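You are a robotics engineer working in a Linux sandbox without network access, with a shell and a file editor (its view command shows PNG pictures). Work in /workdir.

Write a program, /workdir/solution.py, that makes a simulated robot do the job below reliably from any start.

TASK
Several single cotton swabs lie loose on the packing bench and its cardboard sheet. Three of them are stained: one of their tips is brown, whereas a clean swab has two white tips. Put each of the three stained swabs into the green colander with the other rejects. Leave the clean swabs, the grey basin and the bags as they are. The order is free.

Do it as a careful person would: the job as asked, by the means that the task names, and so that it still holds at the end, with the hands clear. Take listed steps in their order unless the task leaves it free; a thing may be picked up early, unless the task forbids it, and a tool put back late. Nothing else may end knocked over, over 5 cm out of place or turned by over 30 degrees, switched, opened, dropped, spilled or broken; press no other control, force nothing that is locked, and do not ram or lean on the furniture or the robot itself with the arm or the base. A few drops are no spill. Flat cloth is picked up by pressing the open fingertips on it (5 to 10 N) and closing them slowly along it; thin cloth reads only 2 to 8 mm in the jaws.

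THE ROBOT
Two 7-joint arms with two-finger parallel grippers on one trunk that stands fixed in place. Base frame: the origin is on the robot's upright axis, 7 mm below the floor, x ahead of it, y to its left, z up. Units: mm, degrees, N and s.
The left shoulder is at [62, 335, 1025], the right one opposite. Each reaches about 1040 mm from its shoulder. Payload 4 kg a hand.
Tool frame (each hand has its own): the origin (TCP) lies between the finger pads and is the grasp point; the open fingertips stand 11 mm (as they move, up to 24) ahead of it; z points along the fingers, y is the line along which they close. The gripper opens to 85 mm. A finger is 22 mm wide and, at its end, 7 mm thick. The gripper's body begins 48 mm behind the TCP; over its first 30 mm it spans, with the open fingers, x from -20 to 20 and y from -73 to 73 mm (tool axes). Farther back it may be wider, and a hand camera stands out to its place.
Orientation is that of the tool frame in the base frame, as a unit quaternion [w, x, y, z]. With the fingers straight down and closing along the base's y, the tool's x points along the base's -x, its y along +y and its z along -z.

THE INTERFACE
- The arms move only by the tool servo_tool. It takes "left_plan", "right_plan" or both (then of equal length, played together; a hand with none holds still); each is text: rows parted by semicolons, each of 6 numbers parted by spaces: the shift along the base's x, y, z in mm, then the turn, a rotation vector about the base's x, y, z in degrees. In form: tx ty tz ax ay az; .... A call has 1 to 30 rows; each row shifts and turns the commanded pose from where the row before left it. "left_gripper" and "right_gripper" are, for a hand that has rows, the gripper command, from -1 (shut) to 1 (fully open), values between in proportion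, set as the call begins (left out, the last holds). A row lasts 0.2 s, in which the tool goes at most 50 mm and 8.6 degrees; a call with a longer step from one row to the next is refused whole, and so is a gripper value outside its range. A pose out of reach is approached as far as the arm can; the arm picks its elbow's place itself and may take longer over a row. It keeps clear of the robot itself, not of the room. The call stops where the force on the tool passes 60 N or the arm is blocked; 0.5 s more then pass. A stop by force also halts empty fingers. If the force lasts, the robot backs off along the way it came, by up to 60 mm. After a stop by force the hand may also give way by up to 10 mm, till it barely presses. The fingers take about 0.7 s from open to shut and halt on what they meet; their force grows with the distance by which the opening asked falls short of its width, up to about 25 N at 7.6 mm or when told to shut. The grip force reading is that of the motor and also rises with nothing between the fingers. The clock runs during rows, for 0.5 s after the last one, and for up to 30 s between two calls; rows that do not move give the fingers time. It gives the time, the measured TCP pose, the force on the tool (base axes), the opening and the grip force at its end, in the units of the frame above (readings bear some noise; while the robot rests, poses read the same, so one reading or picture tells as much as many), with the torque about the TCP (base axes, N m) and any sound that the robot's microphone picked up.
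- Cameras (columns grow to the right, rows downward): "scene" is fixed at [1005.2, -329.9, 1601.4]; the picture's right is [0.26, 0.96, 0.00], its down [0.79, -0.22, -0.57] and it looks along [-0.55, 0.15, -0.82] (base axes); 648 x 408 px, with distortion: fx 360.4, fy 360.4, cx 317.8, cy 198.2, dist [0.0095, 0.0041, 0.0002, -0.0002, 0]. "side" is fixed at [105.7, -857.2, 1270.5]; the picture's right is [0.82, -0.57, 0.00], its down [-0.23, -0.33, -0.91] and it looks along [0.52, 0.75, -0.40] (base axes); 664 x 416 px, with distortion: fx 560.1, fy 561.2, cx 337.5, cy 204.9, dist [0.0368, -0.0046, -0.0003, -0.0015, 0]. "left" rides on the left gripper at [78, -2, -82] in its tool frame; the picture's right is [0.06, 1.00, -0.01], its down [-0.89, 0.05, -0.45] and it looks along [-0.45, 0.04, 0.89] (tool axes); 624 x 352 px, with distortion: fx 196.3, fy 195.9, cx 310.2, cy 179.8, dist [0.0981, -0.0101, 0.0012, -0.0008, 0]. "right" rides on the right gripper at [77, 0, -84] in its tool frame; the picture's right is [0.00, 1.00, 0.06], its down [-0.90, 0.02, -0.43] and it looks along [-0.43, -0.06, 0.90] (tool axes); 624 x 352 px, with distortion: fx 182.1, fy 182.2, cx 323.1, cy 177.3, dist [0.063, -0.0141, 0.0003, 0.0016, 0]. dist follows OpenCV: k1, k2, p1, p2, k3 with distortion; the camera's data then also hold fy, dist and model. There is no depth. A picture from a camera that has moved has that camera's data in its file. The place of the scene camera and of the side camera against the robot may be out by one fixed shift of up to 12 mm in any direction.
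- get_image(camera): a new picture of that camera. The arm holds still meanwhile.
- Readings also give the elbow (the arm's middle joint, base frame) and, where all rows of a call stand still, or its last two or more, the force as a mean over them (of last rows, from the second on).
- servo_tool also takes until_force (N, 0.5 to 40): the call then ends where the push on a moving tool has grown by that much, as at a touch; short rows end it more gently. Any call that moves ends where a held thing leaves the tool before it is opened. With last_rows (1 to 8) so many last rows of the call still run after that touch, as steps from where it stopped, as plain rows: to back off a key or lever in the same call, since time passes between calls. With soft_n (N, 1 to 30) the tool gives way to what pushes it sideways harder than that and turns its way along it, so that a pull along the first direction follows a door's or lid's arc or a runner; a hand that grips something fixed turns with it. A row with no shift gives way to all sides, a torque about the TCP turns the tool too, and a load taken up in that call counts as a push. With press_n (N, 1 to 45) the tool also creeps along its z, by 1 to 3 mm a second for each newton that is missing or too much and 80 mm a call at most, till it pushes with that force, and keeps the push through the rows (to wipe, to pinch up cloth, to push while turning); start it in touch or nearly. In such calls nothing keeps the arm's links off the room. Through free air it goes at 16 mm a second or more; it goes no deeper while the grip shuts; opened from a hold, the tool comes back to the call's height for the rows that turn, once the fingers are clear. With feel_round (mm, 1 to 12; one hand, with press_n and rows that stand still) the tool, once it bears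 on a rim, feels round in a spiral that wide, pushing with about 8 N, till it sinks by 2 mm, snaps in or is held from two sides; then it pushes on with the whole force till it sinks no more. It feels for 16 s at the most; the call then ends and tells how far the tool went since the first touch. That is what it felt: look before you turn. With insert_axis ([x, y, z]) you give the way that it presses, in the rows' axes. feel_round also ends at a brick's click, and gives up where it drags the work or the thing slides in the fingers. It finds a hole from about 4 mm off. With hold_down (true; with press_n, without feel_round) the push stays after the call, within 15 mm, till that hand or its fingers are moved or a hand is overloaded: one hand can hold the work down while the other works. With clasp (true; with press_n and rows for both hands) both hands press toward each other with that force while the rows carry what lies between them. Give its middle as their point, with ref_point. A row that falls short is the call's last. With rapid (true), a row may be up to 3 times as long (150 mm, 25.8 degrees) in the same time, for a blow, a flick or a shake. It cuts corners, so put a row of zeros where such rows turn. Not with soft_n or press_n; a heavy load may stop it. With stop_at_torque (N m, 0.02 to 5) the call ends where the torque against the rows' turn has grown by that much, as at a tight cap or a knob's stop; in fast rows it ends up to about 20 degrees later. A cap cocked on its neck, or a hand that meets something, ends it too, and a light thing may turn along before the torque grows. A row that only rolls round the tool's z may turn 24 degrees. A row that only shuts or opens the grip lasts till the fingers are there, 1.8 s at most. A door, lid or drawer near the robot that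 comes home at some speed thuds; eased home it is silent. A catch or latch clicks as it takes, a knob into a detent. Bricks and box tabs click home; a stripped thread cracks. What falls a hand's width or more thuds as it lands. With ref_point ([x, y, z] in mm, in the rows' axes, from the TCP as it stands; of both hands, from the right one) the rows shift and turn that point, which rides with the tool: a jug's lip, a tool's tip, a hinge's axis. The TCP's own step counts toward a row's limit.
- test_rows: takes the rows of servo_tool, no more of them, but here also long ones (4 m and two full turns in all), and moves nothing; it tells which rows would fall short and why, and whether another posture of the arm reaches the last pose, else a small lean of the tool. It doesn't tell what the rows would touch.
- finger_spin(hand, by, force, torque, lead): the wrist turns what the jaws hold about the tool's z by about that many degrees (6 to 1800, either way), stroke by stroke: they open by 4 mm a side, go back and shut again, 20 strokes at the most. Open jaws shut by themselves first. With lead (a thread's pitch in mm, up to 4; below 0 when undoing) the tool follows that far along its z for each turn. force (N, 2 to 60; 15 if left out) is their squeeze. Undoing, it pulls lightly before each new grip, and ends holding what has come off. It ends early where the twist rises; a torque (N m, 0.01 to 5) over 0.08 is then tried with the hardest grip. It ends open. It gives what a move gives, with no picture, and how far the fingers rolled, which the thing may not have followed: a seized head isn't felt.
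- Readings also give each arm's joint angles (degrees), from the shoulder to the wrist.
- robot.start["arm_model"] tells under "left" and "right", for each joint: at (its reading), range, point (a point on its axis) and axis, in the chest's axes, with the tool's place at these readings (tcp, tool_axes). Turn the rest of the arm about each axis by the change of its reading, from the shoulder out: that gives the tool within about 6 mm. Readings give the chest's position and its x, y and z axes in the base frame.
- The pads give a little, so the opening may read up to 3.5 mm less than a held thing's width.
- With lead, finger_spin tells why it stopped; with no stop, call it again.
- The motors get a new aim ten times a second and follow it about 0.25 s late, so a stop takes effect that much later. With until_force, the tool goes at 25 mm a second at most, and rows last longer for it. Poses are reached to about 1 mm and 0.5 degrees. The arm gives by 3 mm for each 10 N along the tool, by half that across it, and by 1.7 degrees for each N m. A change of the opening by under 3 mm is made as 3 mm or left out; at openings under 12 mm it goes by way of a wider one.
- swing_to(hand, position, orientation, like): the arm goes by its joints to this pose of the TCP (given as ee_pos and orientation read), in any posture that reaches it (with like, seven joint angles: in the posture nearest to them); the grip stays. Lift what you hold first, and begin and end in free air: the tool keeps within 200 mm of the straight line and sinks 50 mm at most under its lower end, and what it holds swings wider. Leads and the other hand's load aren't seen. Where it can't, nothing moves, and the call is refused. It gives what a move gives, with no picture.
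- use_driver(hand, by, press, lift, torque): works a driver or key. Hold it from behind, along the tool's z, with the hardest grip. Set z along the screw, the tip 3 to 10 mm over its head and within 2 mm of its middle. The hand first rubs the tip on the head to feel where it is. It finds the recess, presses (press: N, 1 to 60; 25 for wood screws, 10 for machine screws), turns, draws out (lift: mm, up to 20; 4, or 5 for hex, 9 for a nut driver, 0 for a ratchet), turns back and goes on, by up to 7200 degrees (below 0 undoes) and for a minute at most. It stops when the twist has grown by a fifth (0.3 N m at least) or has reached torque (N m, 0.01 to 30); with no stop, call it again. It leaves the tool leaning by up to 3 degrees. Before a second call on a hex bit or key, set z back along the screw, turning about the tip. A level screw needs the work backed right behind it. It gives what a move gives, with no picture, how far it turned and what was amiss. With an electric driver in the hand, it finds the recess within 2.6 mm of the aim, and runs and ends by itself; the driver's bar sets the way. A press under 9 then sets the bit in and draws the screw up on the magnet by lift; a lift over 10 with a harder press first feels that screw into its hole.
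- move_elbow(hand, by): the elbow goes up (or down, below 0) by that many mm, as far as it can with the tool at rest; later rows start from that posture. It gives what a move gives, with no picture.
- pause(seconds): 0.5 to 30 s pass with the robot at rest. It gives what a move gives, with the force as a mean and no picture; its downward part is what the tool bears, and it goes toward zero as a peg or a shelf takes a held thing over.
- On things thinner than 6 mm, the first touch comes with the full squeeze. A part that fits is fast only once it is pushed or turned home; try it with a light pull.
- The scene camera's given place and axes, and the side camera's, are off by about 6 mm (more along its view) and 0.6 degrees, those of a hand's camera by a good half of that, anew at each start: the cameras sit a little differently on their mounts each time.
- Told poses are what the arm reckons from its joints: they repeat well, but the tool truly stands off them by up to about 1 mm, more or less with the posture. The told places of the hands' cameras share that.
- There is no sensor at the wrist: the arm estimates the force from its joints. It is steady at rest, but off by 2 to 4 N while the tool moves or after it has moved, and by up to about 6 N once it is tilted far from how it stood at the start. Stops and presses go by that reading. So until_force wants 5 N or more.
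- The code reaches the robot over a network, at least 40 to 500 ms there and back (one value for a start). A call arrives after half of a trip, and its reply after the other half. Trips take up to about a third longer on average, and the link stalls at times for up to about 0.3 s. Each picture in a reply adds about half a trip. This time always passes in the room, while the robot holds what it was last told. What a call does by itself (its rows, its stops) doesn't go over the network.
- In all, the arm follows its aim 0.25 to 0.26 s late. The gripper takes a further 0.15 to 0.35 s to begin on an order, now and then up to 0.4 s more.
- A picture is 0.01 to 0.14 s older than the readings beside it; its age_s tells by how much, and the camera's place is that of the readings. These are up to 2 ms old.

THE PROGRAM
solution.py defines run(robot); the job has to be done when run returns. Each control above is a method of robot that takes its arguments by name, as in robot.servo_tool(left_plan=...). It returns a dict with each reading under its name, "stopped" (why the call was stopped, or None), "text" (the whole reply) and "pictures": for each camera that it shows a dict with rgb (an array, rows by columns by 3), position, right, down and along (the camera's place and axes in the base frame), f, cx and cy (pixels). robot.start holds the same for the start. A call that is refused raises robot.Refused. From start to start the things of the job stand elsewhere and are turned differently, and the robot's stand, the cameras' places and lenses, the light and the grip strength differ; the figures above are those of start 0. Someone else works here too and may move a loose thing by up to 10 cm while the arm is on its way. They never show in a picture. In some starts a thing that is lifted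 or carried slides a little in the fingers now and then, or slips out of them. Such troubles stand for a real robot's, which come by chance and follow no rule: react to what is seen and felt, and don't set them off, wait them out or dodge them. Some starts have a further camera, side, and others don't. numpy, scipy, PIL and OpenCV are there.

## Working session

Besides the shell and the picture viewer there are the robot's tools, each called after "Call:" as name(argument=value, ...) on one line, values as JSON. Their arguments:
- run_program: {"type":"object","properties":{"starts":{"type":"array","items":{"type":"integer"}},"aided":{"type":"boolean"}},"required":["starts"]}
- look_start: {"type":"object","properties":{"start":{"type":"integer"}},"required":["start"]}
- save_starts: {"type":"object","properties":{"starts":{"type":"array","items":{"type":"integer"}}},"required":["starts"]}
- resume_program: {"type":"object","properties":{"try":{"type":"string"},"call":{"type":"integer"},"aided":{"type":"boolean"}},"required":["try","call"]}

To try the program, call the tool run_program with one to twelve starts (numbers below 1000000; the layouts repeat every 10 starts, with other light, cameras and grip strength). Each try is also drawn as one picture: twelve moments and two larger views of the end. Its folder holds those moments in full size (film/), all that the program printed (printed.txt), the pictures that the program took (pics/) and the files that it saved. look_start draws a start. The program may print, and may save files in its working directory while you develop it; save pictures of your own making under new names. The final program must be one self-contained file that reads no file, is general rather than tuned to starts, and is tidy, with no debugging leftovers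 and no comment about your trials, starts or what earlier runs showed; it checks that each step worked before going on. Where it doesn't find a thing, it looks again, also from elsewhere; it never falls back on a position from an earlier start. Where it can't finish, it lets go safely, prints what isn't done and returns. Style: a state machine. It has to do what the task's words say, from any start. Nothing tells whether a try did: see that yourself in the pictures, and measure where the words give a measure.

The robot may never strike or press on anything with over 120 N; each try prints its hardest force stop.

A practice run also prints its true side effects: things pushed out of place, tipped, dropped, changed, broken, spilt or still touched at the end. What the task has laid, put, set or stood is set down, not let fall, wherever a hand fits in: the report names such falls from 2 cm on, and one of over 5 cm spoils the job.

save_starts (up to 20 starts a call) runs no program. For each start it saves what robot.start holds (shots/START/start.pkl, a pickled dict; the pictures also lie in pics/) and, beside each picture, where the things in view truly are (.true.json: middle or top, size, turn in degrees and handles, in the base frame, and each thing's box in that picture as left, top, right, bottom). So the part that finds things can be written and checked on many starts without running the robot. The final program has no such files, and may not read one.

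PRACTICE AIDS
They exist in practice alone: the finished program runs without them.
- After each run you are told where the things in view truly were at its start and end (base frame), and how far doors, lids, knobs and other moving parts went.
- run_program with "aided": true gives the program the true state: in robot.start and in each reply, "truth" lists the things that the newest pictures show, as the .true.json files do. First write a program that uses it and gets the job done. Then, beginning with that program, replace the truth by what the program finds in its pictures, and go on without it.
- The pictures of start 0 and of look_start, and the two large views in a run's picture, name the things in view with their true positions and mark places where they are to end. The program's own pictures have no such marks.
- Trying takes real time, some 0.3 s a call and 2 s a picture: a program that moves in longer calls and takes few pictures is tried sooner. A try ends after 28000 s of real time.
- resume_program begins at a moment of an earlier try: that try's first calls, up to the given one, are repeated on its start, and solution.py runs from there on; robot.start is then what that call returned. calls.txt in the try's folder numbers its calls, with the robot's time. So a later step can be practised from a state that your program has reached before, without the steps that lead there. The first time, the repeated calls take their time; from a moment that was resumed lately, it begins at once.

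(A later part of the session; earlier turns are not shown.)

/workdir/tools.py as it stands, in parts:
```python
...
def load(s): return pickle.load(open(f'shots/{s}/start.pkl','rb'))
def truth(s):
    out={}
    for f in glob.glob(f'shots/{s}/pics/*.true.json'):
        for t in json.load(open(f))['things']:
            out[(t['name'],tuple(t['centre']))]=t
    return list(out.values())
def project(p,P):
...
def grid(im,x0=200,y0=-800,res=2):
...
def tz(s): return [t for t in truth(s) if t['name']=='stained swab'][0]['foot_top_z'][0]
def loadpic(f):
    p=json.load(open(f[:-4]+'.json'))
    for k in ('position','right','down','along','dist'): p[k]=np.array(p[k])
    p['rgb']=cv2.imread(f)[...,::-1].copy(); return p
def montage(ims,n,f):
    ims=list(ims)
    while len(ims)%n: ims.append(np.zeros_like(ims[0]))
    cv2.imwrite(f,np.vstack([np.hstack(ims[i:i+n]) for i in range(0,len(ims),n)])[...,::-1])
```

```bash
cd /workdir && head -12 runs/004_start9/printed.txt | cut -c1-200; echo; head -8 runs/004_start1/printed.txt | cut -c1-200;  python3 - <<'E'
import re
L=open('runs/004_start1/printed.txt').read().split('VAR')[1:]
for b in L:
    l=b.split('\n'); print(l[0][:60])
    for x in l[3:]:
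        if x.startswith('HELD'): print('   ',x); break
        m=re.match(r'go (\[.*?\]) t \S+ (\[.*?\]) rot err \S+ (\[.*?\]) (\S+) (\S+) \[.*?\](.*)',x); print('   ',*[g[-45:] for g in m.groups()])
E
```

```text
go [ 400  400 1080] t 3.1 [399.9, 399.3, 1080.1] rot err 0.2 [-1.2, -0.3, 0.6] 85.3 0.0 [-39.8, 6.7, -31.5, 94.1, 3.5, 80.0, 167.8] 
go [ 480 -330 1030] t 6.0 [459.2, -298.3, 1045.2] rot err 24.8 [0.1, -0.5, 0.6] 85.3 0.0 [-34.7, 65.5, -120.7, 90.2, 62.0, 117.3, 175.8] 
go [ 400 -170 1000] t 7.1 [456.8, -296.0, 1045.1] rot err 140.3 [0.5, -0.2, 0.2] 85.3 0.1 [-34.5, 65.3, -120.7, 90.9, 61.9, 117.2, 175.5] 
go [370 -20 930] t 9.8 [426.7, -145.8, 974.1] rot err 140.1 [0.3, 0.0, 0.1] 85.3 0.1 [-15.0, 68.3, -112.0, 97.8, 65.0, 107.1, 175.1] 
go [570  50 930] t 11.6 [468.5, -130.1, 973.9] rot err 132.7 [1.0, -0.2, -0.5] 85.3 0.0 [-8.9, 76.0, -118.5, 89.8, 74.9, 117.3, 175.4] 
go [ 720 -170  900] t 13.2 [473.4, -139.9, 972.6] rot err 114.7 [1.1, 0.2, 0.7] 85.3 0.0 [-10.2, 76.0, -118.4, 90.1, 75.0, 117.2, 175.4] 
go [ 730 -380  900] t 15.9 [480.8, -317.2, 972.2] rot err 111.8 [0.9, -0.8, -0.9] 85.3 0.1 [-35.2, 76.2, -120.7, 96.7, 71.6, 117.4, 175.5] 
go [ 540 -290  900] t 18.5 [290.0, -227.1, 972.1] rot err 111.6 [1.8, -1.6, 0.4] 85.3 0.1 [-31.0, 59.7, -122.4, 123.1, 48.4, 96.7, 151.7] 
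VAR [ 836. -117.  724.] 29.0 25 6 0 low expect 752.032548652687
go [ 835.6 -120.3  792. ] t 21.3 [454.7, -131.2, 911.0] rot err 122.0 [0.7, 0.1, 0.8] 20.4 0.0 [-9.6, 86.7, -121.6, 98.5, 80.1, 117.5, 175.2] 
go [ 835.6 -120.3  760. ] t 22.4 [453.6, -131.5, 879.3] rot err 122.0 [2.1, -0.6, -0.5] 20.4 0.0 [-10.2, 90.1, -119.7, 101.1, 82.9, 116.0, 175.0] 
go [ 835.6 -120.3  746. ] t 24.7 [454.2, -130.7, 865.4] rot err 122.0 [0.4, -0.7, 0.1] 20.4 0.2 [-10.5, 91.3, -118.4, 101.9, 84.2, 115.0, 175.2] 

go [ 400  400 1080] t 2.6 [399.4, 400.4, 1080.9] rot err 0.3 [1.0, 0.8, 0.5] 85.2 0.2 [-19.3, 5.2, -7.8, 94.7, 0.4, 80.0, 171.5] 
go [ 480 -330 1030] t 5.7 [479.4, -329.1, 1030.4] rot err 0.2 [0.2, -0.1, -1.3] 85.2 0.0 [23.3, 17.4, 31.7, 90.9, -9.4, 74.5, -80.1] 
go [ 400 -170 1000] t 9.4 [400.8, -169.1, 999.6] rot err 0.2 [-1.6, -0.8, -0.3] 85.2 0.0 [39.4, -3.9, 13.4, 125.8, 2.5, 32.0, -2.9] 
go [370 -20 930] t 11.3 [370.0, -18.9, 929.1] rot err 0.2 [-1.1, 1.8, -1.5] 85.2 0.1 [49.7, 11.9, 5.9, 124.9, -6.1, 17.2, 6.1] 
go [570  50 930] t 14.0 [569.0, 51.0, 929.5] rot err 0.1 [-1.6, 0.5, -0.7] 85.2 0.0 [42.7, 33.7, 8.8, 88.7, -7.9, 31.9, 4.2] 
go [ 720 -170  900] t 16.1 [720.0, -169.5, 899.8] rot err 0.2 [-1.5, 1.2, -0.6] 85.2 0.0 [18.2, 41.0, 8.9, 80.7, -12.7, 33.3, 11.2] 
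go [ 730 -380  900] t 18.1 [728.9, -379.9, 900.0] rot err 0.1 [-1.6, 0.5, 0.8] 85.2 0.1 [3.8, 40.2, 14.0, 83.0, -17.1, 32.5, 12.3] 
go [ 540 -290  900] t 20.8 [540.5, -290.0, 899.2] rot err 0.3 [-1.8, -0.7, 0.7] 85.2 0.0 [10.9, 20.2, 8.3, 120.5, -15.0, 13.8, 15.1] 
 [ 756. -242.  713.] 21.0 0 0 0 still expect 737.0
    [ 756. -242.  731.] [756.5, -241.7, 735.9] [-1.2, -0.4, 1.2] 19.6 0.0 and): the force on the tool changed by as muc
    [ 756.5 -241.7  735.9] [756.5, -241.6, 736.0] [-0.7, -0.3, 0.0] 2.0 19.6  
    [ 756.5 -241.7  750.9] [756.9, -241.7, 750.9] [-0.4, 0.6, -2.3] 2.0 19.1  
    HELD [([757.0, -242.0, 730.0], 21.0, [728.0, 733.0])]
 [ 756. -242.  713.] 21.0 0 0 0 low expect 737.0
    [ 756. -242.  731.] [755.4, -242.1, 736.0] [-0.9, 0.4, 0.4] 20.0 0.1 and): the force on the tool changed by as muc
    [ 755.4 -242.1  734.7] [756.3, -242.1, 735.7] [-0.8, 0.2, 2.6] 2.0 19.6  
    [ 755.4 -242.1  749.7] [755.2, -242.1, 749.0] [0.4, -0.1, -0.9] 2.0 19.9  
    HELD [([756.0, -242.0, 729.0], 21.0, [726.0, 731.0])]
 [ 756. -242.  713.] 21.0 0 0 0 press expect 737.0
    [ 756. -242.  731.] [756.7, -241.4, 735.9] [-0.6, 0.4, 1.8] 20.0 0.0 and): the force on the tool changed by as muc
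    [ 756.7 -241.4  735.9] [756.7, -241.4, 735.9] [-2.7, 0.1, 5.4] 20.0 0.1  
    [ 756.7 -241.4  735.9] [757.4, -241.9, 735.7] [-1.6, -1.0, 6.0] 2.0 19.1  
    [ 756.7 -241.4  750.9] [756.6, -241.7, 748.2] [0.3, 0.0, -1.2] 2.0 19.2  
    HELD [([756.0, -242.0, 728.0], 21.0, [725.0, 730.0])]
 [ 755. -242.  713.] 21.0 12 0 0 still expect 738.7625710166
    [ 758.6 -240.6  732.8] [758.3, -240.7, 737.7] [-0.3, -0.5, 0.7] 20.0 0.1 and): the force on the tool changed by as muc
    [ 758.3 -240.7  737.7] [758.4, -240.7, 737.7] [-0.2, -0.6, 0.0] 2.0 19.9  
    [ 758.3 -240.7  752.7] [758.1, -240.7, 753.1] [-0.7, 1.1, -0.3] 2.0 19.8  
    HELD [([755.0, -242.0, 730.0], 21.0, [728.0, 733.0])]
 [ 756. -242.  713.] 21.0 12 0 0 low expect 738.762571016606
    [ 759.6 -240.6  732.8] [759.8, -240.6, 737.7] [-0.4, 0.2, 1.2] 20.0 0.1 and): the force on the tool changed by as muc
    [ 759.8 -240.6  736.4] [760.2, -240.9, 737.5] [-0.6, 0.8, 2.2] 2.0 19.9  
    [ 759.8 -240.6  751.4] [760.0, -240.7, 750.1] [-0.6, 0.6, -1.8] 2.0 19.9  
    HELD [([756.0, -243.0, 728.0], 21.0, [725.0, 731.0])]
 [ 756. -243.  713.] 21.0 12 0 0 press expect 738.7625710166
    [ 759.6 -241.6  732.8] [759.6, -241.1, 737.8] [-1.5, 0.8, 1.0] 20.0 0.1 and): the force on the tool changed by as muc
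    [ 759.6 -241.1  737.8] [759.9, -241.1, 737.7] [-3.3, 0.6, 4.7] 20.0 0.0  
    [ 759.9 -241.1  737.7] [760.9, -241.6, 737.6] [-1.4, 0.5, 3.6] 2.0 19.3  
    [ 759.9 -241.1  752.7] [759.9, -241.4, 748.8] [-0.3, -1.1, -1.0] 2.0 20.1  
    HELD [([755.0, -244.0, 726.0], 21.0, [723.0, 730.0])]
 [ 755. -243.  713.] 21.0 25 0 0 still expect 739.4001877680
    [ 753.1 -243.7  733.4] [753.1, -244.0, 738.1] [-1.1, 1.1, 1.0] 20.0 0.2 and): the force on the tool changed by as muc
    [ 753.1 -244.   738.1] [753.1, -243.9, 738.2] [-0.5, 1.5, 0.6] 2.0 19.9  
    [ 753.1 -244.   753.1] [753.3, -243.7, 752.8] [-1.3, 0.4, -0.5] 2.0 19.5  
    HELD [([755.0, -244.0, 730.0], 21.0, [727.0, 733.0])]
 [ 755. -244.  713.] 21.0 25 0 0 low expect 739.400187768027
    [ 753.1 -244.7  733.4] [752.9, -245.1, 738.2] [-1.5, 1.0, 1.5] 20.0 0.0 and): the force on the tool changed by as muc
    [ 752.9 -245.1  736.9] [753.3, -245.4, 738.1] [-0.5, 0.2, 2.9] 2.0 19.7  
    [ 752.9 -245.1  751.9] [752.8, -244.2, 751.3] [-1.6, -0.5, -1.0] 2.0 19.6  
    HELD [([755.0, -245.0, 729.0], 21.0, [725.0, 732.0])]
 [ 755. -245.  713.] 21.0 25 0 0 press expect 739.4001877680
    [ 753.1 -245.7  733.4] [753.3, -245.6, 738.3] [-2.4, 0.8, 1.1] 20.0 0.0 and): the force on the tool changed by as muc
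    [ 753.3 -245.6  738.3] [753.8, -245.4, 738.2] [-3.5, 0.3, 3.4] 20.0 0.0  
    [ 753.8 -245.4  738.2] [754.3, -244.8, 738.0] [-2.5, 0.5, 3.0] 2.0 19.5  
    [ 753.8 -245.4  753.2] [754.4, -244.5, 751.1] [-1.0, 0.7, -1.3] 2.0 19.6  
    HELD [([756.0, -245.0, 728.0], 21.0, [725.0, 731.0])]
 [ 755. -246.  713.] 21.0 0 8 0 low expect 739.1323763661188
    [ 756.2 -249.1  733.1] [756.5, -248.6, 737.8] [-1.3, 0.1, 0.8] 20.0 0.0 and): the force on the tool changed by as muc
    [ 756.5 -248.6  735.2] [757.8, -248.2, 738.4] [-0.5, 1.1, 3.2] 0.0 21.2  
    [ 756.5 -248.6  750.2] [756.6, -248.1, 749.6] [-0.7, 1.2, -1.3] 0.0 21.2  
    HELD [([754.0, -244.0, 715.0], 21.0, [713.0, 718.0])]
 [ 751. -235.  713.] 21.0 0 15 0 low expect 740.582143597680
    [ 753.2 -240.8  734.6] [753.9, -240.8, 738.8] [-1.9, 1.0, 1.5] 20.0 0.1 and): the force on the tool changed by as muc
    [ 753.9 -240.8  735.2] [754.0, -240.3, 737.8] [-0.5, 0.8, 2.1] 0.0 16.0  
    [ 753.9 -240.8  750.2] [753.1, -240.4, 749.5] [0.0, 0.9, -1.9] 0.0 21.0 and): the held thing left the tool; the comma
    HELD [([751.0, -235.0, 715.0], 21.0, [712.0, 719.0])]
```

```bash
cd /workdir && python3 -c "
from tools import *
for s in range(40):
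    if s%10==5: continue
    d=load(s); f=lambda v:' '.join('%4d'%x for x in v)
    print('%2d'%s,f(d['left_ee_pos']),'|',f(d['left_joint angles']),'||',f(d['right_ee_pos']),'|',f(d['right_joint angles']),d['right_orientation']==[0,0,1,0],round(d['pictures']['right']['f']))
fs=sorted(glob.glob('runs/004_start1/pics/*right.png'))[1:7]
montage([loadpic(f)['rgb'] for f in fs],3,'m.png')
"
```

```text
 0  542   26 1082 |   26   38  -14   45    8   96  143 ||  481 -423 1005 |   29   28   65   92  -26   76 -140 True 182
 1  542   15 1066 |   25   39  -18   46   11   94  140 ||  482 -462 1037 |   18   24   54   86  -20   79 -142 False 185
 2  376  -10 1077 |   53   21   10   74   -3   84  136 ||  428 -487 1093 |   19   16   57   85  -13   85 -141 False 171
 3  538   71 1075 |   17   35  -24   55   13   92  143 ||  504 -413 1086 |   29   28   68   77  -26   91 -144 False 214
 4  375  -18 1033 |   54   22   10   80   -4   77  135 ||  446 -440 1074 |   31   19   66   88  -17   83 -144 False 194
 6  376   -6 1033 |   31   23  -23   81    9   77  124 ||  440 -412 1073 |   42   21   77   90  -21   84 -143 False 174
 7  524  142 1020 |    1   31  -35   74   18   79  143 ||  487 -358 1006 |   33   24   55   93  -20   73 -155 True 183
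 8  533  100 1008 |   10   34  -29   70   16   79  142 ||  451 -303 1090 |  -45   27  -78   84   27   89  148 False 188
 9  534   99 1015 |    6   36  -37   68   21   81  138 ||  404 -217 1087 |  -32   15  -64   89   14   83  146 True 166
10  375   20 1014 |   43   19   -1   88    0   72  135 ||  514 -420 1066 |   25   29   63   78  -25   88 -144 False 202
11  376    9  988 |   35   23  -14   89    6   68  129 ||  477 -465 1088 |   20   23   59   79  -20   88 -142 False 189
12  376  -18 1023 |   39   23  -12   81    5   75  128 ||  515 -559 1009 |   -4   32   39   75  -20   79 -136 True 181
13  374   33 1018 |   25   20  -24   88    8   72  128 ||  492 -388 1019 |   35   29   68   90  -27   79 -144 False 193
14  376    0 1018 |   44   21   -2   84    0   73  133 ||  459 -392 1079 |   41   22   74   87  -22   86 -146 False 214
16  376    9 1056 |   46   19    1   80    0   79  135 ||  483 -399 1031 |   35   28   70   89  -26   81 -143 False 170
17  525  138 1031 |    4   30  -31   72   15   81  145 ||  539 -400 1030 |   23   31   54   78  -25   82 -149 True 189
18  453   72 1071 |   20   23  -20   73    8   84  140 ||  438 -321 1060 |  -51   34  -88   91   34   88  142 True 235
19  443  122 1098 |    9   19  -28   75    9   87  143 ||  481 -319 1007 |  -41   33  -70   91   32   78  147 False 183
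20  375   17 1008 |   27   22  -24   87    9   71  126 ||  452 -434 1077 |   31   19   65   87  -18   84 -145 True 202
21  376    0 1025 |   45   21   -1   83    0   75  133 ||  492 -439 1006 |   26   30   64   89  -27   77 -138 False 202
22  543  -19 1073 |   35   42    0   38    0   98  144 ||  457 -429 1067 |   32   21   67   88  -19   83 -144 False 196
23  374   39 1048 |   26   18  -23   85    7   77  130 ||  458 -386 1057 |   43   24   76   90  -24   83 -145 False 184
24  376   -1 1086 |   47   20    2   74    0   85  134 ||  472 -412 1049 |   36   27   74   88  -26   83 -141 False 216
26  376   -1 1028 |   48   21    3   83   -1   75  134 ||  505 -557 1016 |   -4   30   38   76  -18   79 -137 True 222
27  452   81 1086 |   19   22  -20   72    7   86  141 ||  488 -382 1041 |   28   21   51   87  -17   78 -155 True 224
28  449   97 1034 |   15   22  -22   82    8   76  141 ||  503 -413 1080 |   29   28   67   78  -25   89 -145 False 182
29  451   88 1070 |   19   21  -18   76    7   83  142 ||  445 -311 1089 |  -48   28  -80   85   27   89  148 False 193
30  376    1 1018 |   48   21    3   84   -1   73  135 ||  425 -461 1075 |   28   16   63   90  -14   82 -143 False 172
31  376   -1 1025 |   30   23  -23   82    9   75  125 ||  433 -452 1071 |   29   17   64   90  -15   82 -143 False 216
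32  459   22  985 |   30   29  -12   78    6   72  137 ||  462 -515 1057 |    2   20   40   83  -13   81 -142 False 203
33  375   31 1046 |   39   17   -5   84    1   77  135 ||  469 -463 1030 |   17   22   52   89  -17   77 -143 False 205
34  376    6 1005 |   47   21    3   87   -1   71  135 ||  512 -449 1025 |   18   28   53   82  -23   79 -144 False 217
36  538   71 1060 |   14   36  -29   57   16   90  141 ||  489 -439 1041 |   25   27   63   85  -24   82 -141 True 204
37  451   89 1083 |   17   21  -22   74    8   85  141 ||  476 -261 1063 |  -32   28  -67   83   26   85  145 False 200
38  455   62 1095 |   27   23  -10   68    3   88  142 ||  501 -443 1006 |   17   26   49   87  -20   75 -145 False 188
39  537   81 1020 |   10   36  -32   65   19   83  139 ||  483 -247 1022 |  -29   32  -67   87   30   80  140 False 195
```

View /workdir/m.png

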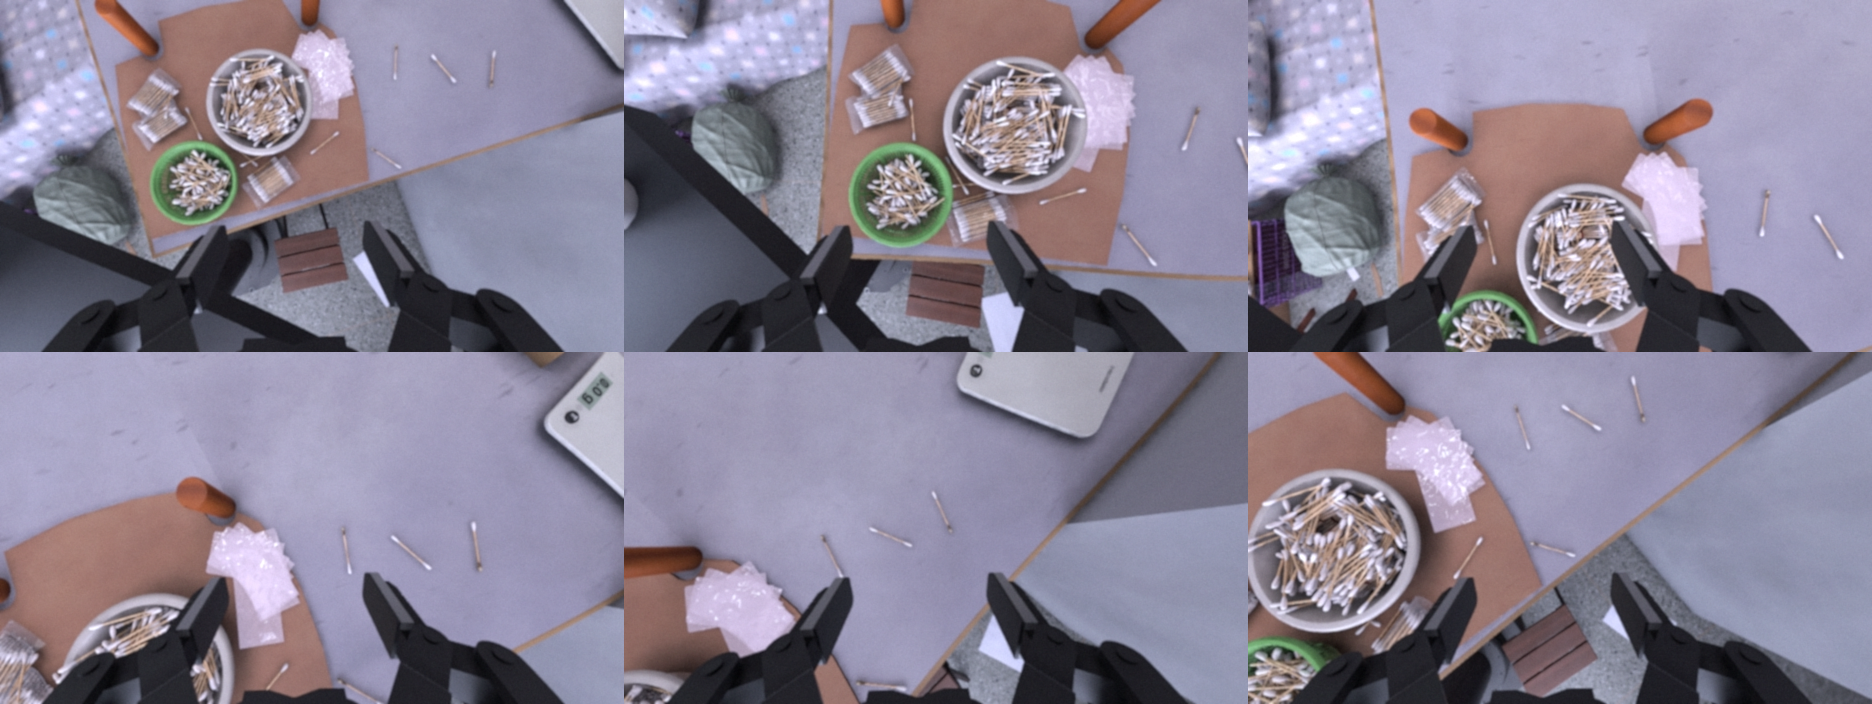

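```bash
cd /workdir && python3 -c "
from tools import *
ims=[]
for s in [0,1,2,3,4,6,7,8,9]:
    c=[t for t in truth(s) if t['name']=='colander'][0]; a=np.radians(c['yaw'])
    u=np.array([np.cos(a),np.sin(a),0]); v=np.array([-np.sin(a),np.cos(a),0]); o=np.array(c['centre']); o[2]=tz(s)
    U,V=np.meshgrid(np.arange(-200,1100,2),np.arange(-300,600,2))
    P=o+U[...,None]*u+V[...,None]*v
    best=max([load(s+k)['pictures']['scene'] for k in (0,10,20,30)],key=lambda p:(lambda q:((q>0)&(q<[648,408])).all(-1).sum())(project(p,P[50:250:5,300:600:5])))
    uv=np.nan_to_num(project(best,P),nan=-10).astype(np.float32)
    im=cv2.remap(best['rgb'],uv[...,0],uv[...,1],cv2.INTER_CUBIC)
    ims.append(grid(im,-300,-200))
    print(s,[(round((t['centre']-o)@u),round((t['centre']-o)@v),(t['yaw']-c['yaw'])%180) for t in truth(s) if t['name']=='stained swab'], 'shoulder',round(([62,-335,0]-o)@u),round(([62,-335,0]-o)@v))
montage(ims,3,'m.png')
ims=[]
for s,c,h in [(0,'side','right'),(4,'side','left'),(3,'side','left'),(7,'scene','left'),(7,'side','left'),(8,'side','right')]:
    d=load(s); p=d['pictures'][c]; o=np.array(d[h+'_ee_pos'])
    ax=np.array([-1.,0,0]) if c=='side' else np.array([0,1.,0])
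    U,V=np.meshgrid(np.arange(-150,150,0.5),np.arange(-250,50,0.5))
    uv=project(p,o+U[...,None]*ax+V[...,None]*[0,0,-1]).astype(np.float32)
    im=cv2.remap(p['rgb'],uv[...,0],uv[...,1],cv2.INTER_CUBIC); im=(255*(im/255)**0.6).astype(np.uint8)
    for x in range(-150,150,50):
        for z in range(-250,50,50):
            cv2.circle(im,((x+150)*2,(z+250)*2),2,(255,255,0),-1); cv2.putText(im,f'{x},{z}',((x+150)*2,(z+250)*2),0,0.35,(255,255,0))
    ims.append(cv2.resize(im,(480,480),interpolation=cv2.INTER_AREA))
montage(ims,3,'m2.png')
"
```

```text
0 [(506, 70, 72.0), (455, 126, 70.0), (396, -26, 106.0)] shoulder -14 -458
1 [(620, 37, 66.0), (452, 119, 70.0), (369, -66, 126.0)] shoulder 67 -466
2 [(676, 20, 48.0), (455, 128, 70.0), (387, -50, 113.0)] shoulder 68 -449
3 [(609, 139, 40.0), (456, 126, 70.0), (385, -50, 100.0)] shoulder 45 -497
4 [(669, -61, 13.0), (456, 123, 70.0), (416, -52, 131.0)] shoulder 57 -497
6 [(578, 10, 135.0), (455, 129, 70.0), (390, -41, 104.0)] shoulder 107 -477
7 [(578, -6, 71.0), (455, 130, 70.0), (395, -51, 118.0)] shoulder 51 -521
8 [(563, -47, 126.0), (452, 129, 70.0), (366, -47, 108.0)] shoulder 33 -499
9 [(473, 53, 30.0), (454, 130, 70.0), (405, -21, 125.0)] shoulder 13 -542
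```

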